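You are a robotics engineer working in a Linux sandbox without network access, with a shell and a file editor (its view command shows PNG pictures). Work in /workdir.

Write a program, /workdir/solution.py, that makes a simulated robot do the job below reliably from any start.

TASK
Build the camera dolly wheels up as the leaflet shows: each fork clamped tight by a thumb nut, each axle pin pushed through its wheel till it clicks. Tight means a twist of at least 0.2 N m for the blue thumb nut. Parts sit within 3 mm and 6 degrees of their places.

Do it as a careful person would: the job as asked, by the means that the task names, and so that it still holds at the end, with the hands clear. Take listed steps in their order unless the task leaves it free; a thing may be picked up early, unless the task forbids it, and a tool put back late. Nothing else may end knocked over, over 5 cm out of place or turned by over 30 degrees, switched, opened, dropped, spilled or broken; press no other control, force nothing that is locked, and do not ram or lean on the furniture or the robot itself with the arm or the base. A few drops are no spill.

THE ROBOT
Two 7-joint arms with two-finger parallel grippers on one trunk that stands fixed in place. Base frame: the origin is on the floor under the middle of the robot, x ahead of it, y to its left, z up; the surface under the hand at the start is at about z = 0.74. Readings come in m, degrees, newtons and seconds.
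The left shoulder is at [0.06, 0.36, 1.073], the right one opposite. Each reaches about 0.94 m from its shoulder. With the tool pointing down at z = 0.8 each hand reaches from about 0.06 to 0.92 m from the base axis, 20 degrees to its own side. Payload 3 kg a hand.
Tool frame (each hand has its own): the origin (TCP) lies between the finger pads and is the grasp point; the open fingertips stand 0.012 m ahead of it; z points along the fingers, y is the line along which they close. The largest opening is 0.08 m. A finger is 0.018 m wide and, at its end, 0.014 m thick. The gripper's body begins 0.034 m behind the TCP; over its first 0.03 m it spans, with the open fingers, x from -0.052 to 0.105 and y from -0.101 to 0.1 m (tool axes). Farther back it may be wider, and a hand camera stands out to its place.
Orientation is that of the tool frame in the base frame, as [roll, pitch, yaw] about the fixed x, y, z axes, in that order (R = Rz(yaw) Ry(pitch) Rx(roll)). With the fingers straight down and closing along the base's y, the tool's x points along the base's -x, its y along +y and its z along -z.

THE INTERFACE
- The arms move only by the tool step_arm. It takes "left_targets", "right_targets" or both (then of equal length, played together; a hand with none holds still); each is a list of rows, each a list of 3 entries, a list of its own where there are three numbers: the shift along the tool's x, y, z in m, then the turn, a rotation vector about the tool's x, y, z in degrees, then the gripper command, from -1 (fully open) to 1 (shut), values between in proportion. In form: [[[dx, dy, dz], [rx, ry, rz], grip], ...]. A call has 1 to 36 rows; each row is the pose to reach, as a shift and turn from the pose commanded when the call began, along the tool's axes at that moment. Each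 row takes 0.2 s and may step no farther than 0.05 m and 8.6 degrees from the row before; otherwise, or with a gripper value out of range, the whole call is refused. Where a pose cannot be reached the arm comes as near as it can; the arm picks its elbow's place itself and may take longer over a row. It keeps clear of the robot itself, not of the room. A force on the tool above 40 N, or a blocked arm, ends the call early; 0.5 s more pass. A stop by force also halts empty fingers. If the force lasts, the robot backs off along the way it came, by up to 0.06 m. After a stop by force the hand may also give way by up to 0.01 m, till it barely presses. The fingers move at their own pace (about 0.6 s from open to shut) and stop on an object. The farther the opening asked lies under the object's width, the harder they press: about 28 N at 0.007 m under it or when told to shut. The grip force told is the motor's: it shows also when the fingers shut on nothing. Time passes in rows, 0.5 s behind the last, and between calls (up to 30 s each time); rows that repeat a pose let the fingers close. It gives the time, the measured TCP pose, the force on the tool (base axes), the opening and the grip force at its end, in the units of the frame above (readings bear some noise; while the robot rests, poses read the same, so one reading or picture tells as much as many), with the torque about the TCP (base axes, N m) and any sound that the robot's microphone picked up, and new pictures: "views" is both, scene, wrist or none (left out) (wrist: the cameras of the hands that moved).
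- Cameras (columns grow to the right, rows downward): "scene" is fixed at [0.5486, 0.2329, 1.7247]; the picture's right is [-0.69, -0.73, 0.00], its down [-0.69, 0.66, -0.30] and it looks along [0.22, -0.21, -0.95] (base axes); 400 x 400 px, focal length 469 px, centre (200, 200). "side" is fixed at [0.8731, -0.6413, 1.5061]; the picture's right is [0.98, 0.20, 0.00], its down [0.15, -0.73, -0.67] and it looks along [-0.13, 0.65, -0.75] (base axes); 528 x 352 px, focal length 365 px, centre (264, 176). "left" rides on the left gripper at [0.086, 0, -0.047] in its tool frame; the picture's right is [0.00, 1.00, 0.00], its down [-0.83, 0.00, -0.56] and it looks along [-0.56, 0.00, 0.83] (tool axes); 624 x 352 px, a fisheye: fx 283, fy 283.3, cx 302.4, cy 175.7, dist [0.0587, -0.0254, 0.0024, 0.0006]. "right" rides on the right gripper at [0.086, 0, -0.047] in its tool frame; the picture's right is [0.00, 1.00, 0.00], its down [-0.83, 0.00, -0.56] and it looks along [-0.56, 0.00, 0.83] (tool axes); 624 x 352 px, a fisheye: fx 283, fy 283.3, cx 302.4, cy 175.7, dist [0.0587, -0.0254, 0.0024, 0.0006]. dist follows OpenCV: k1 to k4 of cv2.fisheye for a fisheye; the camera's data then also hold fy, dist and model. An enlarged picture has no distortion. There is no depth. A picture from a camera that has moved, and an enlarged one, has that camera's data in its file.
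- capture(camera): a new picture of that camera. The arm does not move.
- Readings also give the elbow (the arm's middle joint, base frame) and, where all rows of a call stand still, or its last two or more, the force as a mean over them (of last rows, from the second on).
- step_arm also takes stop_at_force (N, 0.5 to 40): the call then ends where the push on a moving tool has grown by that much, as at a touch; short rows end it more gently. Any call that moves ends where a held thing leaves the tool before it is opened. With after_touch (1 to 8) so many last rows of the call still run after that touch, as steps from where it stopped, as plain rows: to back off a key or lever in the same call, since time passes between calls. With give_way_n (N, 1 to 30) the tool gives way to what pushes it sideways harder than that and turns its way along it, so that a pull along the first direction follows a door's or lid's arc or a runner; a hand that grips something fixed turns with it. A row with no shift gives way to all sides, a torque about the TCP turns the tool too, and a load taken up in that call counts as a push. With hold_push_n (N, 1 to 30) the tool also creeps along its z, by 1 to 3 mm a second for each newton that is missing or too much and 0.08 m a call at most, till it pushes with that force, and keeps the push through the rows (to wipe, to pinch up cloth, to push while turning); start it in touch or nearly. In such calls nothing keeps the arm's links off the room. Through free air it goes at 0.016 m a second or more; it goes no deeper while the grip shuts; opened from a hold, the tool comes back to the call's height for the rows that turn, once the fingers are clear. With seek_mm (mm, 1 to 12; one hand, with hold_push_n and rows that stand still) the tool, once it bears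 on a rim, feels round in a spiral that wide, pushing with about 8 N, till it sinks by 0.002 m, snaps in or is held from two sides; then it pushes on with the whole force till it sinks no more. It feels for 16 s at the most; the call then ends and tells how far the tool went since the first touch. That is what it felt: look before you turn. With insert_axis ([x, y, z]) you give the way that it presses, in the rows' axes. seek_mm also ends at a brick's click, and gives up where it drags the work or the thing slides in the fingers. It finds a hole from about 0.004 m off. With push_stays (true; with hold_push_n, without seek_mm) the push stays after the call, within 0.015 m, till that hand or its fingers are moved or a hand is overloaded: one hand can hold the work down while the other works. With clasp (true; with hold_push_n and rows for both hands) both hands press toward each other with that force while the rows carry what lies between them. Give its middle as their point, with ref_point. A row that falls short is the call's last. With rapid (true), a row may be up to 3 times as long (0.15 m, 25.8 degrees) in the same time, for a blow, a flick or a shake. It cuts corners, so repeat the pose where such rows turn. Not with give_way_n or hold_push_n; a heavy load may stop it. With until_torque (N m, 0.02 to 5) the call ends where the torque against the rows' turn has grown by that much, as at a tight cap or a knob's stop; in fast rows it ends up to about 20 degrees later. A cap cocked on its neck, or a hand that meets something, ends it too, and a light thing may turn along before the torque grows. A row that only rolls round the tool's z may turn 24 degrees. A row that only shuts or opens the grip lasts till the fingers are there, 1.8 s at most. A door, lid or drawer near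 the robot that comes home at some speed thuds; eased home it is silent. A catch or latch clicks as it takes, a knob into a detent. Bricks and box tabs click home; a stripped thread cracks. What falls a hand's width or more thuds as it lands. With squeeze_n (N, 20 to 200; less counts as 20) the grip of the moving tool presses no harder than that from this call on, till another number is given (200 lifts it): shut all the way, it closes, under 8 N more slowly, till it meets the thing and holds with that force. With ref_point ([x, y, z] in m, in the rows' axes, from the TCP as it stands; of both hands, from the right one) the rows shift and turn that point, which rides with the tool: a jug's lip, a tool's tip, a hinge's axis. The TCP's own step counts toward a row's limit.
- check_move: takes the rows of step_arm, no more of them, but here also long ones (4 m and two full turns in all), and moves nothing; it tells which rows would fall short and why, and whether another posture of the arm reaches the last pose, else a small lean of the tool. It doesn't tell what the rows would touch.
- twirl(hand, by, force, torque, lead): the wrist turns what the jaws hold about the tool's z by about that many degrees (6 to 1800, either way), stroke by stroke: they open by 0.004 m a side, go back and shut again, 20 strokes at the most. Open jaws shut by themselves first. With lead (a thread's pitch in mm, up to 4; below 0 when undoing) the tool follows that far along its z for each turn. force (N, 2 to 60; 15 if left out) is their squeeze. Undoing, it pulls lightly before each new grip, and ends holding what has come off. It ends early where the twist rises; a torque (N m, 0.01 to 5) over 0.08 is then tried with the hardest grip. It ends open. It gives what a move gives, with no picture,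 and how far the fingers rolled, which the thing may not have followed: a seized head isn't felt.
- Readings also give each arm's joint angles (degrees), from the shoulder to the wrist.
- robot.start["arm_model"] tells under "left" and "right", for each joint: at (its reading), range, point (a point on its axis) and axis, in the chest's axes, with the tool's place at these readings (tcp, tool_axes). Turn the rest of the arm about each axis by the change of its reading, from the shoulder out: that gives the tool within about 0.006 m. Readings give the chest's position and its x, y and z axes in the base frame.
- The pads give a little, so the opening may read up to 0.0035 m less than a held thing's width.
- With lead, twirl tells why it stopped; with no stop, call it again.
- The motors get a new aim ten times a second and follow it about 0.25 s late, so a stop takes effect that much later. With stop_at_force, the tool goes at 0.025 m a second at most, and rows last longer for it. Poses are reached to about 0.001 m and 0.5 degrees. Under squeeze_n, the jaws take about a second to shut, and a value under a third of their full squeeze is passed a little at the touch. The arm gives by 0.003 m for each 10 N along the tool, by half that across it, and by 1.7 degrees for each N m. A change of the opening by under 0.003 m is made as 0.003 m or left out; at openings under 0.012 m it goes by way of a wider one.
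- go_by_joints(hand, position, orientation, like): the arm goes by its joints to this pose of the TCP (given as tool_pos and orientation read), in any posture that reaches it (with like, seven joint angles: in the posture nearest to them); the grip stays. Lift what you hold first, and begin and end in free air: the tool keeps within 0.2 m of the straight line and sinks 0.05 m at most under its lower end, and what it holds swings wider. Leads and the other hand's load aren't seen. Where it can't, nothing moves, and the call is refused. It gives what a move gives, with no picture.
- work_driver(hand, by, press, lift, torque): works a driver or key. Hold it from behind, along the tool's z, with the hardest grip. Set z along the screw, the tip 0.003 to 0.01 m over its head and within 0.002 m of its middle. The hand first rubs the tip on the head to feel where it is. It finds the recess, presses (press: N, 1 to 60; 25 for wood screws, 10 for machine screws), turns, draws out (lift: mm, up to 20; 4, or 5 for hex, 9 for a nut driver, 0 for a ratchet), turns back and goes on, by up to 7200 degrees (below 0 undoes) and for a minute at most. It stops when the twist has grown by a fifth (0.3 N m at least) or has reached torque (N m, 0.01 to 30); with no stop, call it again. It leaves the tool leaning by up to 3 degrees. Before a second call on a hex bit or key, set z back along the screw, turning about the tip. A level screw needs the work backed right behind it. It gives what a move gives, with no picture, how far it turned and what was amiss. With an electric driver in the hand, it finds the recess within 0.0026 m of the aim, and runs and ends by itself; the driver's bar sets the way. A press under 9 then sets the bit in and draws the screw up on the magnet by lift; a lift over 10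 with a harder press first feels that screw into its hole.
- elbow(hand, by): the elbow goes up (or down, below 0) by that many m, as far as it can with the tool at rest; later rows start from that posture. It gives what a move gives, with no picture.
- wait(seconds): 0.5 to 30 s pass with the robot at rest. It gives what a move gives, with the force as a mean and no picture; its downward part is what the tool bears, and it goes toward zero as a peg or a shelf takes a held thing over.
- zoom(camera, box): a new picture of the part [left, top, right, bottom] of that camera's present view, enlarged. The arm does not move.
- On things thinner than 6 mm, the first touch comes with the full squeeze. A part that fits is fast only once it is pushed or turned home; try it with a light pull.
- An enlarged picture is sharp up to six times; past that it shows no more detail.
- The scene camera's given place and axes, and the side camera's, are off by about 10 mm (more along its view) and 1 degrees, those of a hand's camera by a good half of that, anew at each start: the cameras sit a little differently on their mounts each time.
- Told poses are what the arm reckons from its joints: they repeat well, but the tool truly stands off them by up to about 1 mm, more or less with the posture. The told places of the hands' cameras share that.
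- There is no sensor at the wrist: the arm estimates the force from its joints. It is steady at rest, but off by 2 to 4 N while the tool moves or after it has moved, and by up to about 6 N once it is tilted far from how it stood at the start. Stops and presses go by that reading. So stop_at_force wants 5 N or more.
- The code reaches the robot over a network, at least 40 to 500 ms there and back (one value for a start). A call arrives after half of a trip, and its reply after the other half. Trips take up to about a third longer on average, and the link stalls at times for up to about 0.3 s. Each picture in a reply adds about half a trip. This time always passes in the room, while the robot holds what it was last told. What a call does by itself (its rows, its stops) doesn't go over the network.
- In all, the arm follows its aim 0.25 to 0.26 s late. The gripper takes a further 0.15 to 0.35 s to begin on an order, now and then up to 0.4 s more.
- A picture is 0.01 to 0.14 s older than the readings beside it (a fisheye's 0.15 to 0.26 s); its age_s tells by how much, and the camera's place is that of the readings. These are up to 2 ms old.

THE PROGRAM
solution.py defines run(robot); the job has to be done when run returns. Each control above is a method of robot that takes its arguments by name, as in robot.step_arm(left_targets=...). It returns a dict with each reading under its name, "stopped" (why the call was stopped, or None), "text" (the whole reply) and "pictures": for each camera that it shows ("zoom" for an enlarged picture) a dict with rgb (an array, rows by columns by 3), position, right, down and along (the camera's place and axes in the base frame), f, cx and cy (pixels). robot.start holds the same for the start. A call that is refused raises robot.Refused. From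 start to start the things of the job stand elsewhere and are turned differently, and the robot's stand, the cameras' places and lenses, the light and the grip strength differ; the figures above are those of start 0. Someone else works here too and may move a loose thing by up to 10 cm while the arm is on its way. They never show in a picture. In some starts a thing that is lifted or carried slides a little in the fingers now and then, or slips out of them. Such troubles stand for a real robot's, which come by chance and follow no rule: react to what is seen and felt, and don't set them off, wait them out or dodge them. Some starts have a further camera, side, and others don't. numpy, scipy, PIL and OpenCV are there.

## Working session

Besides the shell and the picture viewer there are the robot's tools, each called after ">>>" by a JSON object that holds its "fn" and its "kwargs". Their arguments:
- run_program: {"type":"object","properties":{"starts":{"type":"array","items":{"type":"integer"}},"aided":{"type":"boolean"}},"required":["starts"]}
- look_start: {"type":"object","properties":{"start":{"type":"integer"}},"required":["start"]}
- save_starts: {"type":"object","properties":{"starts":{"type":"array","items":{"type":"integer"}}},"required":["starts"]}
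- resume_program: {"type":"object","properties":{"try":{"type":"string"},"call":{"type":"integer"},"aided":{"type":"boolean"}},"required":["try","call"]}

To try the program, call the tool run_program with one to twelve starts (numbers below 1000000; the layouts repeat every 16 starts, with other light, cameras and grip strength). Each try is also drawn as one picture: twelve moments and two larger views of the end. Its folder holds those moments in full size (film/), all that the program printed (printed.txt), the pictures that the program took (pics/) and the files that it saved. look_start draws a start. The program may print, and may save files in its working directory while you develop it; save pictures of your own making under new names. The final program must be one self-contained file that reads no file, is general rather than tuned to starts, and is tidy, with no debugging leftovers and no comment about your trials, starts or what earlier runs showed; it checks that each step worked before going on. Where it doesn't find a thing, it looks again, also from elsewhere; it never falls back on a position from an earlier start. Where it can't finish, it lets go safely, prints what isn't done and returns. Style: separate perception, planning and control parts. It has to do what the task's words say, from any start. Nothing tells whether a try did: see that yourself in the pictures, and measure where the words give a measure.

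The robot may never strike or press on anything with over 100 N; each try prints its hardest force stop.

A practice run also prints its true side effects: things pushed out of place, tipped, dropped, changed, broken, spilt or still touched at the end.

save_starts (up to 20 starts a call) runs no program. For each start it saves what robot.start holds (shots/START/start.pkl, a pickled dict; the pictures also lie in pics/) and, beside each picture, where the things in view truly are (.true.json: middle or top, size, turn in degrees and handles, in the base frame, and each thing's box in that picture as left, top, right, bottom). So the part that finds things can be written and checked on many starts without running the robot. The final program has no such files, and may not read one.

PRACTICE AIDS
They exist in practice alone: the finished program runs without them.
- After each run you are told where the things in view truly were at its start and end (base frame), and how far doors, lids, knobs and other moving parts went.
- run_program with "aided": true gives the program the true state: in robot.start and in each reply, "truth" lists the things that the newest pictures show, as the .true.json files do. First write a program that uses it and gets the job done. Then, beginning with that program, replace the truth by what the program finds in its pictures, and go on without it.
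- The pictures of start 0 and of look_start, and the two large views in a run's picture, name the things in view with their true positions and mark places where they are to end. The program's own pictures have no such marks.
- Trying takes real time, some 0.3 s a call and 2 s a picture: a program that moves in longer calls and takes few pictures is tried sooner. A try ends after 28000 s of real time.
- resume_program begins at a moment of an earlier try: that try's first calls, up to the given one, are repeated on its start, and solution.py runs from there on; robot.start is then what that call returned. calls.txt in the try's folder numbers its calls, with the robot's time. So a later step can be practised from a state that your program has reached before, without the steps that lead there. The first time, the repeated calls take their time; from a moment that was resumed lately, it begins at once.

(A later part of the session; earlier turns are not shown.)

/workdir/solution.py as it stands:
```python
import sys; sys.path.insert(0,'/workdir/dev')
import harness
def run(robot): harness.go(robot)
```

```bash
cd /workdir && ls && wc -l src/*.py dev/*.py && cat build.sh && cat src/00_head.py src/10_shapes.py
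```

```text
__pycache__
build.sh
dev
lay.py
lg.sh
m1.png
m2.png
mont.py
o1.txt
o2.txt
pics
runs
shots
solution.py
src
src_v1
start0
    98 src/00_head.py
   233 src/10_shapes.py
   200 src/20_vision.py
   176 src/25_find.py
    50 src/30_planning.py
   159 src/35_plans.py
    84 src/40_control.py
   391 src/50_job.py
    52 dev/dims.py
    32 dev/fit0.py
    65 dev/fitfork.py
    68 dev/fitfork2.py
    65 dev/harness.py
    68 dev/lib0.py
    23 dev/meas.py
    21 dev/pv.py
    12 dev/rec.py
    10 dev/replay.py
     5 dev/showlog.py
  1300 dev/sol.py
    15 dev/t1.py
    11 dev/t2.py
    11 dev/t3.py
    25 dev/t4.py
    12 dev/t5.py
    19 dev/t6.py
    13 dev/t7.py
     3 dev/wrapper.py
  3221 total
#!/bin/bash
cd /workdir; cat src/[0-9]*.py > dev/sol.py; [ "$1" = "-f" ] && cp dev/sol.py solution.py; true
"""Builds the camera dolly wheels up: forks, thumb nuts, wheels, axle pins, in the leaflet's order.

Lengths are in mm and angles in degrees; a pose is a 4 x 4 matrix in the robot's base frame.
The parts of this file: geometry, part shapes, perception, planning, control and the job itself.
"""
import copy
import itertools
from collections import namedtuple

import cv2
import numpy as np
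from scipy.optimize import least_squares
from scipy.spatial.transform import Rotation

# ----------------------------------------------------------------------------------------------
# Geometry
# ----------------------------------------------------------------------------------------------

X, Y, Z = np.eye(3)


def pose(place=(0, 0, 0), yaw=0.0, rotation=None):
    result = np.eye(4)
    c, s = np.cos(np.radians(yaw)), np.sin(np.radians(yaw))
    result[:3, :3] = [[c, -s, 0], [s, c, 0], [0, 0, 1]] if rotation is None else rotation
    result[:3, 3] = place
    return result


def turn(vector):
    """The pose that turns by a rotation vector."""
    return pose(rotation=cv2.Rodrigues(np.radians(np.asarray(vector, float)))[0])


def inverse(frame):
    return pose(-frame[:3, :3].T @ frame[:3, 3], rotation=frame[:3, :3].T)


def apply(frame, points):
    return np.asarray(points, float) @ frame[:3, :3].T + frame[:3, 3]


def shifted(frame, shift):
    """The pose moved along the base's axes."""
    return pose(shift) @ frame


def nudged(frame, step):
    """The pose moved by three shifts and three turns along its own axes."""
    return frame @ pose(step[:3]) @ turn(step[3:])


def difference(start, end):
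    """The step that nudges one pose into the other."""
    between = inverse(start) @ end
    return np.r_[between[:3, 3], Rotation.from_matrix(between[:3, :3]).as_rotvec(degrees=True)]


def bearing(vector):
    return np.degrees(np.arctan2(vector[1], vector[0]))


def yaw_of(frame):
    return bearing(frame[:3, 0])


def wrapped(angle):
    return (angle + 180.0) % 360.0 - 180.0


def unit(vectors):
    return vectors / (np.linalg.norm(vectors, axis=-1, keepdims=True) + 1e-12)


def best_of(scored, default=None):
    """The entry whose first item is the highest."""
    return max(scored, key=lambda entry: entry[0], default=default)


def cheapest(costed):
    """The entry whose first item is the lowest, if there is any."""
    return min(costed, key=lambda entry: entry[0], default=None)


def tool_pose(place, heading, lean=0.0):
    """Fingers down, the hand's camera looking along the heading; lean tips the fingers that way."""
    return pose(place, heading) @ turn((0, -lean, 0)) @ pose(rotation=np.diag([-1.0, 1.0, -1.0]))


def heading_of(tool):
    return bearing(tool[:3, 1]) - 90.0


def lean_of(tool):
    """The angle between the fingers and straight down."""
    return np.degrees(np.arccos(np.clip(-tool[2, 2], -1, 1)))


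# ----------------------------------------------------------------------------------------------
# Part shapes
# ----------------------------------------------------------------------------------------------

TABLE_Z = 740.0
DECK_HALF = (124.9, 89.7)
DECK_TOP = 8.0
STUD_AT = (50.0, 60.0)
STUD_RADIUS = 4.0
STUD_HEIGHT = 13.0
DOWEL_X = 27.0
WALLS = (40.0, 45.0, 65.0, 70.0)
SLOT_X = 55.0
FORK_TOP = 40.5
AXLE_Z = 32.0
NUT_SEAT_Z = 5.1
WHEEL_RADIUS = 25.1
PIN_HEAD = 18.0
PIN_SHAFT = 36.0


class Shape:
    """A rigid part as a camera sees it: edges, the sides of turned bodies and the solids that hide them.

    A row of edges holds a point, its tangent, the normals of the two faces and whether the edge is sharp.
    A row of sides holds a point of the axis, the axis, the radius there and the slope of the profile.
    """

    def __init__(self, spacing):
        self.spacing = spacing
        self.edges = np.zeros((0, 13))
        self.sides = np.zeros((0, 9))
        self.boxes = []
        self.rods = []
        self._sketches = {}

    @property
    def points(self):
        return self.edges[:, :3]

    def _add(self, points, tangents, face_a, face_b, sharp):
        columns = np.broadcast_arrays(points, tangents, face_a, face_b)
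        flags = np.full((len(points), 1), float(sharp))
        self.edges = np.vstack([self.edges, np.hstack([*columns, flags])])

    def _shares(self, length):
        count = max(1, int(round(length / self.spacing)))
        return (np.arange(count)[:, None] + 0.5) / count

    def edge(self, start, end, face_a, face_b):
        """A straight edge between two faces, given by their normals."""
        start, span = np.array(start, float), np.subtract(end, start)
        points = start + span * self._shares(np.linalg.norm(span))
        self._add(points, unit(span), face_a, face_b, True)

    def turned(self, origin, axis, profile, count, sharp=(), sides=True):
        """A body of revolution with a profile of (height, radius), its inside on the axis's side.

        The rings listed as sharp are edges wherever they show; the others only on the skyline.
        """
        origin, profile = np.array(origin, float), np.array(profile, float)
        first = unit(np.cross(axis, Y))
        angles = 2 * np.pi * (np.arange(count)[:, None] + 0.5) / count
        radial = np.cos(angles) * first + np.sin(angles) * np.cross(axis, first)
        slopes = unit(np.diff(profile, axis=0))
        faces = [along * radial - outward * axis for along, outward in slopes]
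        for k in range(1, len(profile) - 1):
            points = origin + profile[k, 0] * axis + profile[k, 1] * radial
            self._add(points, np.cross(axis, radial), faces[k - 1], faces[k], k in sharp)
        for low, high, slope in zip(profile[:-1], profile[1:], slopes):
            if sides and high[0] - low[0] > 1.5:
                for height, radius in low + (high - low) * self._shares(1.5 * np.linalg.norm(high - low)):
                    self.sides = np.vstack([self.sides, np.r_[origin + height * axis, axis, radius, slope]])

    def ring(self, centre, axis, radius, count):
        """A circle on a flat face."""
        self.turned(centre, axis, [(0, radius + 1), (0, radius), (0, 0)], count, sharp=(1,))

    def around(self, point, radius):
        """What lies of this shape within a radius of a point."""
        piece = copy.copy(self)
        piece.edges, piece.sides = (rows[np.linalg.norm(rows[:, :3] - point, axis=1) < radius]
                                    for rows in (self.edges, self.sides))
        piece._sketches = {}
        return piece

    def outline(self, eye):
        """Points and tangents of the edges that show from a place in the part's own frame."""
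        sight = unit(eye - self.points)
        facing = np.stack([(sight * self.edges[:, k:k + 3]).sum(1) for k in (6, 9)])
        shows = (facing.max(0) > 0.05) & ((self.edges[:, 12] > 0) | (facing.min(0) < 0.05))
        points, tangents = [self.points[shows]], [self.edges[shows, 3:6]]
        centre, axis = self.sides[:, :3], self.sides[:, 3:6]
        radius, along, outward = self.sides[:, 6:].T
        height = ((eye - centre) * axis).sum(1)
        across = eye - centre - height[:, None] * axis
        cosine = (radius + height * outward / along) / (np.linalg.norm(across, axis=1) + 1e-9)
        grazed = np.abs(cosine) < 0.95
        sine = np.sqrt(1 - np.clip(cosine, -1, 1) ** 2)
        for sign in (-1, 1):
            radial = cosine[:, None] * unit(across) + sign * sine[:, None] * np.cross(axis, unit(across))
            points.append((centre + radius[:, None] * radial)[grazed])
            tangents.append((along[:, None] * axis + outward[:, None] * radial)[grazed])
        points, tangents = np.vstack(points), np.vstack(tangents)
        free = ~self.hides(points, eye, -0.6)
        return points[free], tangents[free]

    def sketch(self, eye):
        """A thinned outline from about that place, kept for the next time."""
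        pitch = 2.0 ** np.round(np.log2(np.linalg.norm(eye) / 7))
        key = tuple(np.round(eye / pitch) * pitch)
        if key not in self._sketches:
            points, tangents = self.outline(np.array(key))
            stride = 1 + len(points) // 120
            self._sketches[key] = points[::stride].copy(), tangents[::stride].copy()
        return self._sketches[key]

    def hides(self, points, eye, margin):
        """Which points lie behind the part's solids, these grown by the margin."""
        hidden = np.zeros(len(points), bool)
        rays = eye - points + 1e-9
        for low, high in self.boxes:
            enter, leave = (np.subtract(low, margin) - points) / rays, (np.add(high, margin) - points) / rays
            near, far = np.minimum(enter, leave).max(1), np.maximum(enter, leave).min(1)
            hidden |= (far > np.maximum(near, 0)) & (near < 1)
        for origin, axis, low, high, radius in self.rods:
            height, rise = (points - origin) @ axis, rays @ axis + 1e-9
            enter, leave = (low - margin - height) / rise, (high + margin - height) / rise
            near, far = np.maximum(np.minimum(enter, leave), 0), np.minimum(np.maximum(enter, leave), 1)
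            offset, drift = points - origin - np.outer(height, axis), rays - np.outer(rise, axis)
            closest = np.clip(-(offset * drift).sum(1) / (drift * drift).sum(1), near, far)
            hidden |= (far > near) & (np.linalg.norm(offset + closest[:, None] * drift, axis=1) < radius + margin)
        return hidden


def deck_shape():
    """Origin under the middle, x along the long side."""
    shape, (long, short) = Shape(6.0), DECK_HALF
    for sign, (z, face) in itertools.product((-1, 1), ((DECK_TOP - 0.7, Z), (0.3, -Z))):
        shape.edge((13 - long, sign * short, z), (long - 13, sign * short, z), face, sign * Y)
        shape.edge((sign * long, 13 - short, z), (sign * long, short - 13, z), face, sign * X)
    for radius in (8.4, 4.35):
        shape.ring((0, 0, DECK_TOP + 0.3), Z, radius, 20)
    shape.spacing = 2.5
    stud = [(0, 0), (0, STUD_RADIUS), (STUD_HEIGHT - 1, STUD_RADIUS), (STUD_HEIGHT, STUD_RADIUS - 1), (STUD_HEIGHT, 0)]
    dowel = [(0, 0), (0, 3), (2.7, 3), (4, 1.85), (4, 0)]
    for end, side in itertools.product((-1, 1), repeat=2):
        foot = np.array([end * STUD_AT[0], side * STUD_AT[1], DECK_TOP])
        shape.turned(foot, Z, stud, 14, sharp=(3,))
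        shape.rods.append((foot, Z, 0, STUD_HEIGHT - 0.5, STUD_RADIUS))
        shape.turned(foot + end * DOWEL_X * X, Z, dowel, 10, sharp=(2, 3), sides=False)
    return shape


def fork_shape():
    """Origin under the stud's hole, x toward the walls."""
    shape, tail, plate_half, wall_half = Shape(3.0), -14.0, 19.0, 18.0
    for z, hole_z, end, face in ((4.0, 3.4, WALLS[0], Z), (0.25, 0.25, WALLS[-1], -Z)):
        shape.edge((tail, -plate_half, z), (tail, plate_half, z), face, -X)
        for sign in (-1, 1):
            shape.edge((tail, sign * plate_half, z), (end, sign * plate_half, z), face, sign * Y)
        shape.ring((0, 0, hole_z), face, 4.15, 14)
        shape.ring((DOWEL_X, 0, hole_z), face, 3.2, 12)
    shape.edge((WALLS[-1], -plate_half, 0.25), (WALLS[-1], plate_half, 0.25), -Z, X)
    shape.boxes.append(((tail, -plate_half, 0), (WALLS[-1], plate_half, 3.4)))
    for x, face in zip(WALLS, (-X, X, -X, X)):
        shape.edge((x, -wall_half, FORK_TOP), (x, wall_half, FORK_TOP), Z, face)
        shape.ring((x, 0, AXLE_Z), face, 4.5, 12)
        for sign in (-1, 1):
            shape.edge((x, sign * wall_half, 15), (x, sign * wall_half, FORK_TOP), sign * Y, face)
    for inner, outer in (WALLS[:2], WALLS[2:]):
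        shape.boxes.append(((inner, -wall_half, 0), (outer, wall_half, FORK_TOP)))
        for sign in (-1, 1):
            shape.edge((inner, sign * wall_half, FORK_TOP), (outer, sign * wall_half, FORK_TOP), Z, sign * Y)
    shape.boxes.append(((WALLS[1], -wall_half, 0), (WALLS[2], wall_half, 8)))
    return shape


def nut_shape():
    """Origin under the middle of its boss, z up."""
    shape = Shape(3.0)
    shape.turned((0, 0, 0), Z, [(0, 0), (0, 9), (4, 9)], 24, sharp=(1,))
    shape.turned((0, 0, 0), Z, [(4, 0), (4, 12.7), (16, 12.7), (16, 0)], 32, sharp=(1, 2))
    for z, face in ((0, -Z), (16, Z)):
        shape.ring((0, 0, z), face, 4.25, 24)
    shape.rods += [(np.zeros(3), Z, 4, 16, 12.7), (np.zeros(3), Z, 0, 4, 9)]
    return shape


def wheel_shape():
    """Origin in the middle, x along the axle."""
    shape, flank = Shape(3.0), [(7.0, 24.55), (9.0, 22.4), (9.0, 0.0)]
    shape.turned((0, 0, 0), X, [(-x, radius) for x, radius in flank[::-1]] + [(0, WHEEL_RADIUS)] + flank, 48)
    for sign, (x, radius, count) in itertools.product((-1, 1), ((8.5, 16.0, 24), (9.0, 9.5, 16), (9.0, 5.0, 12))):
        shape.ring((sign * x, 0, 0), sign * X, radius, count)
    shape.rods.append((np.zeros(3), X, -8.3, 8.3, 23.3))
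    return shape


def pin_shape():
    """Origin where the shaft leaves the head, x toward the head."""
    shape = Shape(2.5)
    head = [(0, 0), (0, 7), (1, 8), (PIN_HEAD - 1, 8), (PIN_HEAD, 7), (PIN_HEAD, 0)]
    shape.turned((0, 0, 0), X, head, 24, sharp=(1,))
    shape.turned((0, 0, 0), X, [(-PIN_SHAFT, 0), (-PIN_SHAFT, 1), (5.5 - PIN_SHAFT, 3), (0, 3)], 8)
    shape.rods.append((np.zeros(3), X, 0, PIN_HEAD, 8))
    return shape


def gripper_shape(opening):
    """The fingers and the gripper's body, in the tool frame."""
    shape = Shape(1.0)
    sections = ((0, 14.5, -6, 12), (3, 21, -14, -6), (5, 27, -34, -14))
    for sign, (near, far, top, bottom) in itertools.product((-1, 1), sections):
        low, high = sorted(sign * (opening / 2 + y) for y in (near, far))
        shape.boxes.append(((-9, low, top), (9, high, bottom)))
    shape.boxes.append(((-22, -100, -90), (22, 100, -34)))
    return shape


SHAPES = {"deck": deck_shape(), "fork": fork_shape(), "nut": nut_shape(), "wheel": wheel_shape(), "pin": pin_shape()}
MIDDLES = {"deck": (0, 0, 8), "fork": (28, 0, 15), "nut": (0, 0, 10), "wheel": (0, 0, 0), "pin": (-9, 0, 0)}
RADII = {"deck": 150.0, "fork": 48.0, "nut": 15.0, "wheel": 27.0, "pin": 28.0}


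def middle(kind, frame):
    return apply(frame, MIDDLES[kind])


def lowest(kind, frame):
    return apply(frame, SHAPES[kind].points)[:, 2].min()
```

```bash
cd /workdir && cat src/20_vision.py src/25_find.py
```

```text
# ----------------------------------------------------------------------------------------------
# Perception: laying a shape on the edges of a picture
# ----------------------------------------------------------------------------------------------

# How far each of a pose's six axes may stray in a fit.
RESTING = (30.0, 30.0, 0.3, 0.1, 0.1, 30.0)
LEVEL = (30.0, 30.0, 10.0, 1.0, 1.0, 30.0)
FREE = (20.0, 20.0, 20.0, 15.0, 15.0, 15.0)

DIRECTIONS = 8


def lens_project(lens, local):
    """Pixels of points given in a camera's own frame."""
    if "dist" not in lens:
        return local[..., :2] / np.maximum(local[..., 2:], 1.0) * lens["f"] + (lens["cx"], lens["cy"])
    off_axis = np.linalg.norm(local[..., :2], axis=-1, keepdims=True) + 1e-9
    angle = np.arctan2(off_axis, local[..., 2:])
    bent = angle * (1 + sum(k * angle ** (2 * n + 2) for n, k in enumerate(lens["dist"])))
    return local[..., :2] / off_axis * bent * (lens["f"], lens["fy"]) + (lens["cx"], lens["cy"])


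class View:
    """A hand camera's picture, with the tool's pose, the camera's mount and what may hide a part."""

    def __init__(self, picture, tool, mount, opening):
        self.lens, self.rgb, self.tool = picture, picture["rgb"], tool
        self.remount(mount)
        self.blockers = [(gripper_shape(opening), tool)]
        smooth = cv2.GaussianBlur(self.rgb.astype(np.float32), (0, 0), 0.8)
        red, green, blue = cv2.split(np.log(smooth + 14.0))
        tone = cv2.merge([(red + green + blue) / 3, 0.9 * (red - green), 0.9 * (blue - green)])
        self.slopes = [cv2.Sobel(tone, cv2.CV_32F, *order, scale=1 / 8) for order in ((1, 0), (0, 1))]
        self.grain = 0.002 + float(np.median(np.sqrt((self.slopes[0] ** 2 + self.slopes[1] ** 2).sum(2))))
        red, green, blue = cv2.split(np.log(smooth + 6.0))
        self.colours = {"nut": (blue - red > 0.5) & (blue - green > 0.15) & (green - red > 0.08),
                        "wheel": (green - red > 0.25) & (green - blue > 0.12),
                        "pin": (red - green > 0.55) & (red - green > 2.2 * (green - blue))}
        self._maps = {}

    def remount(self, mount):
        self.camera = self.tool @ mount
        self._to_camera = inverse(self.camera)

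    def behind(self, things):
        """The same view, knowing that these things hide what lies behind them."""
        view = copy.copy(self)
        view.blockers = self.blockers + [(SHAPES[kind], frame) for kind, frame in things]
        return view

    def without(self, things):
        """The same view with the edges and the colour of these things wiped, so that they pass for no other."""
        view = self.behind(things)
        kept = np.ones(self.rgb.shape[:2], np.uint8)
        view.colours = {kind: mask.astype(np.uint8) for kind, mask in self.colours.items()}
        for kind, frame in things:
            pixels = np.rint(self.outline(SHAPES[kind], frame, blocked=False)[1]).astype(np.int32)
            for pixel in pixels.tolist():
                cv2.circle(kept, pixel, int(1.5 + 1.8 * self.scale(frame[:3, 3])), 0, -1)
            if kind in view.colours:
                cv2.fillConvexPoly(view.colours[kind], cv2.convexHull(pixels), 0)
        view.colours = {kind: mask * kept for kind, mask in view.colours.items()}
        view.slopes, view._maps = [slope * kept[..., None] for slope in self.slopes], {}
        return view

    def project(self, points):
        return lens_project(self.lens, apply(self._to_camera, points))

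    def inside(self, pixels, border=3):
        return ((pixels >= border) & (pixels < np.array(self.rgb.shape[1::-1]) - border)).all(-1)

    def scale(self, point):
        """Pixels per mm near a point."""
        return self.lens["f"] / np.linalg.norm(point - self.camera[:3, 3])

    def on_plane(self, pixels, height):
        """Where the rays of pixels meet a level plane."""
        flat = (np.asarray(pixels, float) - (self.lens["cx"], self.lens["cy"])) / self.lens["f"]
        rays, eye = np.c_[flat, np.ones(len(flat))] @ self.camera[:3, :3].T, self.camera[:3, 3]
        return eye + rays * (height - eye[2]) / np.minimum(rays[:, 2:], -0.05)

    def unblocked(self, points):
        free = np.ones(len(points), bool)
        for shape, frame in self.blockers:
            back = inverse(frame)
            free &= ~shape.hides(apply(back, points), apply(back, self.camera[:3, 3]), 0.4)
        return free

    def outline(self, shape, frame, rough=False, blocked=True):
        """The shape's edge points that show, in its own frame, with their pixels and normals."""
        eye = apply(inverse(frame), self.camera[:3, 3])
        points, tangents = shape.sketch(eye) if rough else shape.outline(eye)
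        world = apply(frame, points)
        pixels = self.project(world)
        run = self.project(apply(frame, points + tangents)) - pixels
        keep = np.linalg.norm(run, axis=1) > 0.25 * self.scale(frame[:3, 3])
        if blocked:
            keep &= self.inside(pixels) & self.unblocked(world)
        return points[keep], pixels[keep], unit(run[keep])[:, ::-1] * (1, -1)

    def edge_maps(self, slack):
        """For each direction, how clearly an edge lies across it within so many pixels."""
        if slack not in self._maps:
            angles = np.pi * np.arange(DIRECTIONS) / DIRECTIONS
            xx, xy, yy = ((a * b).sum(2) for a, b in itertools.combinations_with_replacement(self.slopes, 2))
            across = [np.sqrt(np.abs(c * c * xx + 2 * c * s * xy + s * s * yy)).astype(np.float32)
                      for c, s in zip(np.cos(angles), np.sin(angles))]
            disc = cv2.getStructuringElement(cv2.MORPH_ELLIPSE, (2 * slack + 1,) * 2)
            maps = []
            for k in range(DIRECTIONS):
                clear = np.maximum(across[k] - 1.3 * across[k - DIRECTIONS // 2], 0) ** 2
                maps.append(cv2.blur(cv2.dilate(clear / (clear + (3 * self.grain) ** 2), disc), (3, 3)))
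            maps = np.array(maps) - 0.5 * np.mean(maps, axis=0)
            maps[:, [0, -1], :] = maps[:, :, [0, -1]] = 0.1
            self._maps[slack] = maps
        return self._maps[slack]

    def nearest_edges(self, pixels, normals, span):
        """For each pixel the offset along its normal to the likeliest edge, and that edge's clearness."""
        steps = np.arange(-np.ceil(span) - 1, np.ceil(span) + 1.1, 0.5)
        spots = (pixels[:, None] + steps[:, None] * normals[:, None]).astype(np.float32)
        sx, sy = (cv2.remap(slope, spots, None, cv2.INTER_CUBIC, borderMode=cv2.BORDER_REPLICATE)
                  for slope in self.slopes)
        nx, ny = normals[:, 0, None, None], normals[:, 1, None, None]
        across, along = np.linalg.norm(sx * nx + sy * ny, axis=2), np.linalg.norm(sx * ny - sy * nx, axis=2)
        before, centre, after = across[:, :-2], across[:, 1:-1], across[:, 2:]
        clear = np.maximum(centre - along[:, 1:-1], 0) * ((centre >= before) & (centre > after))
        merit = np.sqrt(clear) * np.exp(-0.5 * (steps[1:-1] / (0.7 * span)) ** 2)
        best = np.arange(len(pixels)), merit.argmax(1)
        fraction = (before - after)[best] / (2 * (before - 2 * centre + after)[best] - 1e-9)
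        clearness = clear[best] ** 2 / (clear[best] ** 2 + (2.5 * self.grain) ** 2)
        return steps[1:-1][best[1]] + 0.5 * np.clip(fraction, -1, 1), clearness


def best_shift(view, shape, frame, axes, half, step, blocked=True):
    """The score and the pose of the shape's best shift along two axes, on a grid."""
    points, pixels, normals = view.outline(shape, frame, rough=True, blocked=blocked)
    world = apply(frame, points)
    if view.inside(pixels).sum() < 12:
        return -1.0, frame
    maps = view.edge_maps(max(1, int(round(0.5 * step * view.scale(frame[:3, 3])))))
    line = np.arange(-(half // step), half // step + 1) * step
    shifts = np.stack(np.meshgrid(line, line), axis=-1).reshape(-1, 2)
    rates = np.stack([view.project(world + axis) - pixels for axis in axes], axis=-1)
    columns, rows = np.rint(pixels[..., None] + rates @ shifts.T).astype(int).transpose(1, 0, 2)
    bins = np.rint(np.arctan2(normals[:, 1], normals[:, 0]) / np.pi * DIRECTIONS).astype(int) % DIRECTIONS
    scores = maps[bins[:, None], rows.clip(0, maps.shape[1] - 1), columns.clip(0, maps.shape[2] - 1)].mean(0)
    return scores.max(), shifted(frame, shifts[scores.argmax()] @ np.array(axes))


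def alike(first, second):
    step = difference(first, second)
    return np.linalg.norm(step[:3]) < 5.0 and np.linalg.norm(step[3:]) < 11.0


def leaders(scored, count, same=alike):
    """The best few of the scored poses that differ from one another."""
    best = []
    for score, frame in sorted(scored, key=lambda entry: -entry[0]):
        if not any(same(frame, other) for _, other in best):
            best.append((score, frame))
            if len(best) == count:
                break
    return best


def edge_equations(view, shape, frame, span):
    """Weighted rows and right sides that tie a step of the pose to the edges seen."""
    points, pixels, normals = view.outline(shape, frame)
    if len(points) < 8:
        return np.zeros((0, 6)), np.zeros(0)
    scale = view.scale(frame[:3, 3])
    span = max(span * scale, 1.5)
    offsets, clearness = view.nearest_edges(pixels, normals, span)
    pull = np.stack([((view.project(apply(frame, points + 0.1 * axis)) - pixels) * normals).sum(1) / 0.1
                     for axis in (X, Y, Z)], axis=1)
    weights = np.sqrt(clearness / (1 + (offsets / (0.4 * span)) ** 2) ** 2) / max(0.6 * scale, 1.5)
    return np.hstack([pull, np.radians(np.cross(points, pull))]) * weights[:, None], offsets * weights


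def support(view, shape, frame):
    """The share of the shape's outline that edges in the picture bear out."""
    _, pixels, normals = view.outline(shape, frame)
    if len(pixels) < 20:
        return 0.0
    slack = max(0.45 * view.scale(frame[:3, 3]), 0.9)
    offsets, clearness = view.nearest_edges(pixels, normals, 1.5 * slack)
    return float(np.mean(clearness * np.exp(-0.5 * (offsets / slack) ** 4)))


def fit(view, shape, start, spread, spans=(2.5, 2.0, 1.5, 1.0, 0.8, 0.6, 0.6)):
    """The support and the pose that lays the outline on edges, sought within ever smaller spans."""
    frame, spread = start, np.array(spread, float)
    for span in spans:
        rows, sides = edge_equations(view, shape, frame, span)
        rows, sides = np.vstack([rows, np.diag(1 / spread)]), np.r_[sides, difference(frame, start) / spread]
        frame = nudged(frame, np.linalg.lstsq(rows, sides, rcond=None)[0])
    return support(view, shape, frame), frame


# ----------------------------------------------------------------------------------------------
# Perception: finding parts in a view
# ----------------------------------------------------------------------------------------------

WORK_AREA = ((545.0, -520.0), (965.0, 460.0))
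TILE = 44.0

# How well an outline must be borne out for a glimpse, a sighting and a plain sighting.
GLIMPSED = 0.33
SEEN = 0.42
PLAIN = 0.65

# Heights over the table and turns of things as they are laid out; rolls and pitches of fallen ones.
REST_Z = {"deck": 0.0, "fork": 0.0, "nut": 0.0, "wheel": 31.0, "pin": 15.5}
YAWS = {"deck": range(0, 180, 4), "fork": range(0, 360, 10), "nut": [0], "wheel": range(0, 180, 10),
        "pin": range(0, 360, 12)}
TILTS = {"fork": [*itertools.product((-20, 0, 20), (-15, 0, 15)), (45, 0), (-45, 0), (0, 35), (0, -35),
                  (90, 0), (-90, 0), (0, 90), (180, 0), (180, -34)],
         "nut": [(0, pitch) for pitch in (0, 25, 55, 90, 120, 155, 180)],
         "wheel": [(0, pitch) for pitch in (0, 20, 45, 70, 90)],
         "pin": [(0, pitch) for pitch in (-50, -25, -5, 15, 45, 90)]}

COLOUR_SPOTS = {"nut": [(9 * c, 9 * s, z) for c, s in ((1, 0), (0, 1), (-1, 0), (0, -1)) for z in (7, 10, 13)],
                "wheel": [(x, 22 * np.sin(a), 22 * np.cos(a)) for x in (-5, 5) for a in np.arange(10) * np.pi / 5],
                "pin": [(x, y, z) for x in (4, 9, 14) for y in (-3, 3) for z in (-3, 3)]}
FORK_TAIL = SHAPES["fork"].around((0, 0, 0), 38.0)
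IN_FINGERS = {"fork": (0.7, 10, 10, 15, 0.7, 0.7), "nut": (10, 0.7, 10, 0.7, 15, 0.01),
              "wheel": (0.7, 10, 10, 0.01, 0.7, 0.7), "pin": (10, 0.7, 10, 0.01, 15, 0.7)}

NOMINAL_MOUNT = pose((86.0, 0.0, -47.5), rotation=np.column_stack(
    [Y, unit(np.array([-0.8275, 0, -0.5615])), unit(np.array([-0.5615, 0, 0.8275]))]))
MOUNT_SPREAD = np.array([6.0, 6.0, 6.0, 0.7, 0.7, 0.7])


def overlap(kind, first, second):
    """Whether two poses are too near for two parts of a kind."""
    return np.linalg.norm(middle(kind, first) - middle(kind, second)) < 0.5 * RADII[kind] + 12


def in_work_area(places):
    return np.all((places[..., :2] >= WORK_AREA[0]) & (places[..., :2] <= WORK_AREA[1]), axis=-1)


def at_rest(kind, frame):
    """The pose of a thing that lies there as it is laid out."""
    return pose((*frame[:2, 3], TABLE_Z + REST_Z[kind]), yaw_of(frame))


def is_at_rest(kind, frame):
    return np.abs(difference(frame, at_rest(kind, frame))).max() < 0.6


def shows_colour(view, kind, frame):
    """Whether a part shows its kind's colour there, if it has one."""
    if kind not in COLOUR_SPOTS:
        return True
    pixels = view.project(apply(frame, COLOUR_SPOTS[kind]))
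    columns, rows = pixels[view.inside(pixels)].astype(int).T
    return view.colours[kind][rows, columns].sum() > 0.2 * len(pixels)


def shown_share(view, kind, frame):
    """How much of a part's outline lies in the picture, hidden by nothing."""
    whole, shown = (len(view.outline(SHAPES[kind], frame, True, blocked)[0]) for blocked in (False, True))
    return shown / max(whole, 1)


def tiles(view, kind):
    """Places of the work area, a tile apart, that the view shows and where a part of this kind may lie."""
    if kind in COLOUR_SPOTS:
        pixels = np.argwhere(view.colours[kind][::2, ::2])[:, ::-1] * 2
        spots = np.vstack([view.on_plane(pixels, TABLE_Z + height) for height in (10, 35)])
        cells, counts = np.unique(np.round(spots[in_work_area(spots), :2] / TILE), axis=0, return_counts=True)
        return cells[counts >= 8] * TILE
    places = np.array(list(itertools.product(*(np.arange(low, high, TILE) for low, high in zip(*WORK_AREA)))))
    pixels = view.project(np.c_[places, np.full(len(places), TABLE_Z)])
    return places[view.inside(pixels, border=110 if kind == "deck" else 25)]


def rest_lies(kind):
    """The poses of a thing as it is laid out, its middle over the origin."""
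    centred = pose(np.multiply(MIDDLES[kind], (-1, -1, 0)))
    return [pose((TABLE_Z + REST_Z[kind]) * Z, yaw) @ centred for yaw in YAWS[kind]]


def fallen_lies(kind):
    """The poses of a part that has fallen on the table or on something low, its middle over the origin."""
    tilts = [turn(pitch * Y) @ turn(roll * X) @ pose(np.negative(MIDDLES[kind])) for roll, pitch in TILTS[kind]]
    heights = (6,) if kind == "fork" else (3, 22)
    return [pose((TABLE_Z + height - lowest(kind, tilt)) * Z, yaw) @ tilt
            for tilt in tilts for height in heights for yaw in range(0, 360, 12)]


def matches(view, kind, places, lies, spread, count):
    """Scored poses of parts of a kind that lie near these places in one of these ways, best first."""
    shape, found = SHAPES[kind], []
    scored = [best_shift(view, shape, shifted(lie, (*place, 0)), (X, Y), 0.56 * TILE, 3.5, blocked=False)
              for place in places for lie in lies]
    for _, start in leaders(scored, 3 * count):
        score, frame = fit(view, shape, start, spread, (4, 3, 3, 2.5, 2, 1.5, 1, 1))
        if kind == "fork":
            score = min(score, 1.4 * support(view, FORK_TAIL, frame))
        if (in_work_area(middle(kind, frame)) and -12 < lowest(kind, frame) - TABLE_Z < 60
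                and shows_colour(view, kind, frame) and shown_share(view, kind, frame) > 0.6):
            found.append((score, frame))
    return leaders(found, count, lambda first, second: overlap(kind, first, second))


def detect(view, kind, spread=RESTING, count=5):
    """Scored poses of the things of a kind that lie as they are laid out, best first."""
    return matches(view, kind, tiles(view, kind), rest_lies(kind), spread, count)


def detect_stray(view, kind, known, spot):
    """Scored poses of a part that is none of the known things, however it lies near a spot."""
    known = [(other, *fit(view, SHAPES[other], frame, LEVEL)) for other, frame in known
             if view.inside(view.project(middle(other, frame)), border=-80)]
    view = view.without([(other, frame) for other, score, frame in known if score >= GLIMPSED])
    found, places = detect(view, kind, count=2), tiles(view, kind)
    if kind == "fork":
        if found and found[0][0] >= PLAIN + 0.1:
            return found
        places = places[np.linalg.norm(places - spot[:2], axis=1) < 105]
    fallen = matches(view, kind, places, fallen_lies(kind), FREE, 8)
    return found + [(score - 0.04, frame) for score, frame in fallen]


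def relocate(view, shape, frame, pivot, spread=RESTING, slack=14.0):
    """The support and the pose of a thing near where it is expected, maybe turned a little about a pivot."""
    best = fit(view, shape, frame, spread)
    if best[0] < PLAIN:
        starts = [pose(pivot, yaw) @ pose(-pivot) @ frame for yaw in range(-15, 16, 3)]
        scored = [best_shift(view, shape, start, (X, Y), slack, 1.5) for start in starts]
        best = best_of([best] + [fit(view, shape, start, spread) for _, start in leaders(scored, 3)])
    return best


def held_pose(view, kind, frame):
    """The support and the pose of a part in the fingers, where it may have slid and swung."""
    shape = SHAPES[kind]
    best = fit(view, shape, frame, IN_FINGERS[kind])
    if best[0] < PLAIN:
        swings = [0] if kind == "wheel" else range(-30, 31, 5)
        starts = [view.tool @ turn(swing * Y) @ inverse(view.tool) @ frame for swing in swings]
        scored = [best_shift(view, shape, start, view.tool[:3, [0, 2]].T, 14.0, 1.5) for start in starts]
        best = best_of([best] + [fit(view, shape, start, IN_FINGERS[kind]) for _, start in leaders(scored, 4)])
    return best


def along_its_way(view, kind, seat, axis, length):
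    """The support of a part that lies somewhere along an axis from a seat, and its step from that seat."""
    spread = np.r_[0.7 + 5 * np.abs(axis), np.ones(3)]
    score, frame = best_of(fit(view, SHAPES[kind], seat @ pose(way * axis), spread, (1.5, 1.2, 0.8, 0.6, 0.6))
                           for way in np.arange(0, length + 1, 2.0))
    return score * shows_colour(view, kind, frame), difference(seat, frame)


def solve_mount(sightings):
    """The camera's mount, the pose of a fork on the table that it saw from several sides, and the misfit."""
    marks = [(view, *view.outline(SHAPES["fork"], frame, rough=True)[:2], view.scale(frame[:3, 3]))
             for view, frame in sightings]
    first = sightings[0][1]

    def poses(step):
        return nudged(NOMINAL_MOUNT, step[:6]), pose((*step[6:8], TABLE_Z), step[8])

    def misfits(step):
        mount, fork = poses(step)
        errors = [(lens_project(view.lens, apply(inverse(view.tool @ mount) @ fork, points)) - pixels).ravel() / scale
                  for view, points, pixels, scale in marks]
        return np.concatenate([0.6 * step[:6] / MOUNT_SPREAD] + errors)

    result = least_squares(misfits, np.r_[np.zeros(6), first[:2, 3], yaw_of(first)])
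    return *poses(result.x), np.sqrt(np.mean(result.fun ** 2))
```

```bash
cd /workdir && cat src/30_planning.py src/35_plans.py
```

```text
# ----------------------------------------------------------------------------------------------
# Planning
# ----------------------------------------------------------------------------------------------

SHOULDER = (60.0, 360.0, 1073.0)
WRIST_BACK = 207.0
WRIST_ASIDE = 88.0
ARM_SPAN = 703.0
ROLL_MIDDLE = -45.0
ROLL_SPAN = 150.0


class Reach:
    """Which tool poses an arm can take, and lines between them that keep its wrist in range."""

    def __init__(self, sign):
        self.sign = sign
        self.shoulder = np.array(SHOULDER) * (1, sign, 1)

    def excess(self, tool):
        """By how much a pose lies too far out; negative if it is within reach."""
        offset = apply(tool, -WRIST_BACK * Z) - self.shoulder
        along = offset @ tool[:3, 2]
        return np.hypot(along, np.linalg.norm(offset - along * tool[:3, 2]) - WRIST_ASIDE) - ARM_SPAN

    def middle_heading(self, tool):
        return bearing(tool[:3, 3] - self.shoulder) + self.sign * ROLL_MIDDLE

    def roll(self, tool):
        """The wrist's roll from the middle of its range, counted like a heading."""
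        return wrapped(heading_of(tool) - self.middle_heading(tool))

    def allows(self, *tools):
        return all(self.excess(tool) <= 0 and abs(self.roll(tool)) <= ROLL_SPAN for tool in tools)

    def path(self, corners, stride):
        """Poses along straight lines through the corners, in steps that the robot takes."""
        poses = []
        for start, end in zip(corners[:-1], corners[1:]):
            first, last = (self.middle_heading(tool) + self.roll(tool) for tool in (start, end))
            tilt_from, tilt_to = inverse(pose(start[:3, 3], first)) @ start, inverse(pose(end[:3, 3], last)) @ end
            tilt, shift = difference(tilt_from, tilt_to), end[:3, 3] - start[:3, 3]
            count = max(np.linalg.norm(shift) / stride, np.hypot(last - first, 1.1 * np.linalg.norm(tilt)) / 8)
            count = int(np.ceil(count - 1e-6))
            for share in np.arange(1, count + 1) / max(count, 1):
                frame = pose(start[:3, 3] + share * shift, first + share * (last - first))
                poses.append(frame @ nudged(tilt_from, share * tilt))
        return poses or [corners[-1]]


STEPS = ("fork", "nut", "wheel", "pin")
SEATS = {"fork": pose(), "nut": pose((0, 0, PLATE_TOP)), "wheel": pose((SLOT_X, 0, AXLE_Z)),
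         "pin": pose((WALLS[1][1], 0, AXLE_Z))}
GRIPS = {"fork": [tool_pose((SLOT_X, 0, 30.0), heading) for heading in (90, -90)],
         "nut": [tool_pose((0, 0, 15.5), 0)],
         "wheel": [tool_pose((0, 0, 23.0), 90)],
         "pin": [tool_pose((PIN_HEAD / 2, 0, 6.5), 180)]}
WIDTHS = {"fork": 30.0, "nut": 25.0, "wheel": 18.0, "pin": 15.0}
OPENINGS = {"fork": 48.0, "nut": 40.0, "wheel": 32.0, "pin": 28.0}
SEAT_YAWS = {"fork": (0,), "nut": (90, -90), "wheel": (0, 180), "pin": (0,)}
HOVERS = {"fork": (-28, 0, -22), "nut": (-12, 0, -24), "wheel": (-22, 0, -42), "pin": (-35, 0, -48)}
LOOK_HEIGHT = 62.0
HAND_BOXES = (((-52, -101, -110), (52, 101, -34)), ((0, -35, -80), (105, 35, -34)))
DRAG_RADIUS = 130.0


class Site:
    """One corner of the deck, with the kinds of part that are mounted there."""

    def __init__(self, end, side):
        self.offset = pose((end * STUD_AT[0], side * STUD_AT[1], DECK_TOP), 0 if end > 0 else 180)
        self.name = ("near " if side > 0 else "far ") + ("left" if end > 0 else "right")
        self.parts = []


class Bench:
    """What is known of the things on the table."""

    def __init__(self):
        self.deck = None
        self.sites = [Site(end, side) for side in (1, -1) for end in (1, -1)]
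        self.loose = {kind: [] for kind in STEPS}
        self.racks = np.zeros((0, 3))

    def seat(self, site, kind="fork"):
        return self.deck @ site.offset @ SEATS[kind]

    def due(self, kind):
        """The sites that are ready for a part of this kind."""
        return [site for site in self.sites if len(site.parts) == STEPS.index(kind)]

    def forget(self, kind, part):
        self.loose[kind] = [other for other in self.loose[kind] if other is not part]

    def mark_racks(self):
        """Notes the room that the racks take round the wheels and pins that stand in them."""
        for kind, xs, ys, top in (("wheel", (-30, 30), (-42, 42), 24), ("pin", (-62, 46), (-30, 30), 9)):
            grid = [(x, y, top - REST_Z[kind]) for x in np.linspace(*xs, 11) for y in np.linspace(*ys, 9)]
            self.racks = np.vstack([self.racks] + [apply(part, grid) for part in self.loose[kind]])

    def obstacles(self, without=None):
        """Points on everything but one loose part."""
        things = [("deck", self.deck)] + [(kind, self.seat(site, kind)) for site in self.sites for kind in site.parts]
        things += [(kind, part) for kind in STEPS for part in self.loose[kind] if part is not without]
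        return np.vstack([self.racks] + [apply(frame, SHAPES[kind].rows[:, :3]) for kind, frame in things])


def clearance(tool, opening, obstacles):
    """The least room between the hand and the obstacles that it passes on its way down."""
    points = apply(inverse(tool), obstacles)
    gaps = [np.maximum(np.maximum(low - points, points - high), 0) for low, high in np.array(
        finger_shape(opening).boxes + list(HAND_BOXES))]
    return np.linalg.norm(gaps, axis=2).min()


def same_poses(kind, part):
    """Poses that a round part cannot be told from, each with how little it is liked for a grasp."""
    if kind == "nut":
        return [(pose(part[:3, 3], yaw), 0.0) for yaw in range(0, 360, 15)]
    if kind == "wheel":
        options = []
        for frame in (pose(part[:3, 3], yaw_of(part) + flip) for flip in (0, 180)):
            options += [(frame @ turn(lean * X), abs(lean) / 4) for lean in range(-45, 16, 5)]
        return options
    return [(part, 0.0)]


def grasps(reach, kind, part, obstacles):
    """The grips of a loose part that an arm can take: cost, the tool's pose and that pose on the part."""
    options = []
    for frame, cost in same_poses(kind, part):
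        for grip in GRIPS[kind]:
            tool = frame @ grip
            if reach.allows(tool, tool @ pose(-LOOK_HEIGHT * Z), shifted(tool, 30 * Z)):
                room = clearance(tool, OPENINGS[kind], obstacles)
                options.append((cost + 0.5 * max(0, 12 - room) ** 2 + abs(reach.roll(tool) + reach.sign * ROLL_MIDDLE) / 30, tool, grip))
    return options


def placings(reach, kind, seat, grip):
    """The turns of a part about the vertical with which an arm can bring it to its seat, each with a cost."""
    options = []
    for yaw in SEAT_YAWS[kind]:
        tool = seat @ pose(yaw=yaw) @ grip
        if reach.allows(tool, tool @ pose(HOVERS[kind])):
            roll = reach.roll(tool)
            options.append((-roll / 10 if kind == "nut" else abs(roll + reach.sign * ROLL_MIDDLE) / 30, yaw))
    return options


def next_move(bench, arms, kind, active):
    """The cheapest way to mount one more part of a kind: the arm, the loose part and the site."""
    moves = []
    for arm, part in itertools.product(arms, bench.loose[kind]):
        place = middle(kind, part)
        for (cost, _, grip), site in itertools.product(grasps(arm.reach, kind, part, bench.obstacles(part)), bench.due(kind)):
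            seat = bench.seat(site, kind)
            if placings(arm.reach, kind, seat, grip):
                across = sum(max(0, -arm.reach.sign * (spot[1] - bench.deck[1, 3])) for spot in (place, seat[:3, 3]))
                aside = abs(place[1] - bench.deck[1, 3]) if kind == "fork" else 10 * (arm is not active)
                moves.append((cost + across + aside + seat[0, 3] / 20, arm, part, site))
    return min(moves, key=lambda move: move[0])[1:] if moves else None


def site_excess(deck, site, reaches):
    """By how much the work at a site lies beyond the arm on its side."""
    frame = deck @ site.offset
    reach = max(reaches, key=lambda reach: reach.sign * frame[1, 0])
    return max(reach.excess(tool_pose(apply(frame, spot) + lead * X, 0)) for spot, lead in (((0, 0, 19), 6), ((SLOT_X, 0, 30), 6)))


def dragged(deck, stud, shift, steps=5):
    """The deck's poses as one of its studs is pulled along a straight line."""
    poses = []
    for _ in range(steps):
        lever, step = deck[:3, :3] @ (stud * (1, 1, 0)), np.r_[shift, 0] / steps
        yaw = np.degrees(np.cross(lever, step)[2] / (DRAG_RADIUS ** 2 + lever @ lever))
        deck = pose(deck[:3, 3] + lever + step, yaw_of(deck) + yaw) @ pose(stud * (-1, -1, 0))
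        poses.append(deck)
    return poses


def intrusion(decks, points, margin):
    """How far the deck, grown by a margin, runs into a set of points."""
    depths = [(np.add(DECK_HALF, margin) - np.abs(apply(inverse(deck), points)[:, :2])).min(1) for deck in decks]
    return np.max(depths, initial=0.0)


def next_drag(bench, arms, kind):
    """The pull that best brings the sites within reach: the arm, the site whose stud it holds, the shift."""
    reaches = [arm.reach for arm in arms]
    loose = [apply(part, SHAPES[other].rows[::4, :3]) for other in ("fork", "nut") for part in bench.loose[other]]
    pulls = []
    for arm, site in itertools.product(arms, bench.sites):
        held = tool_pose(apply(bench.seat(site), 17 * Z), 0)
        if arm.reach.excess(held) > 0:
            continue
        for shift in itertools.product(range(-170, 11, 10), range(-80, 81, 10)):
            decks = dragged(bench.deck, site.offset[:3, 3], shift)
            excesses = {other: site_excess(decks[-1], other, reaches) for other in bench.sites}
            if min(excesses[other] for other in bench.due(kind)) > -3 or decks[-1][0, 3] < WORK_AREA[0][0] + 110:
                continue
            cost = sum(30 + excess for excess in excesses.values() if excess > -3) + 0.1 * np.hypot(*shift)
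            cost += 1.5 * sum(intrusion(decks, points, 8) for points in loose) + 10 * intrusion(decks, bench.racks, 4)
            cost += 0.3 * abs(yaw_of(decks[-1]) - 90) + 0.1 * max(0, -arm.reach.sign * held[1, 3])
            pulls.append((cost, arm, site, np.r_[shift, 0.0]))
    return min(pulls, key=lambda pull: pull[0])[1:] if pulls else None
```

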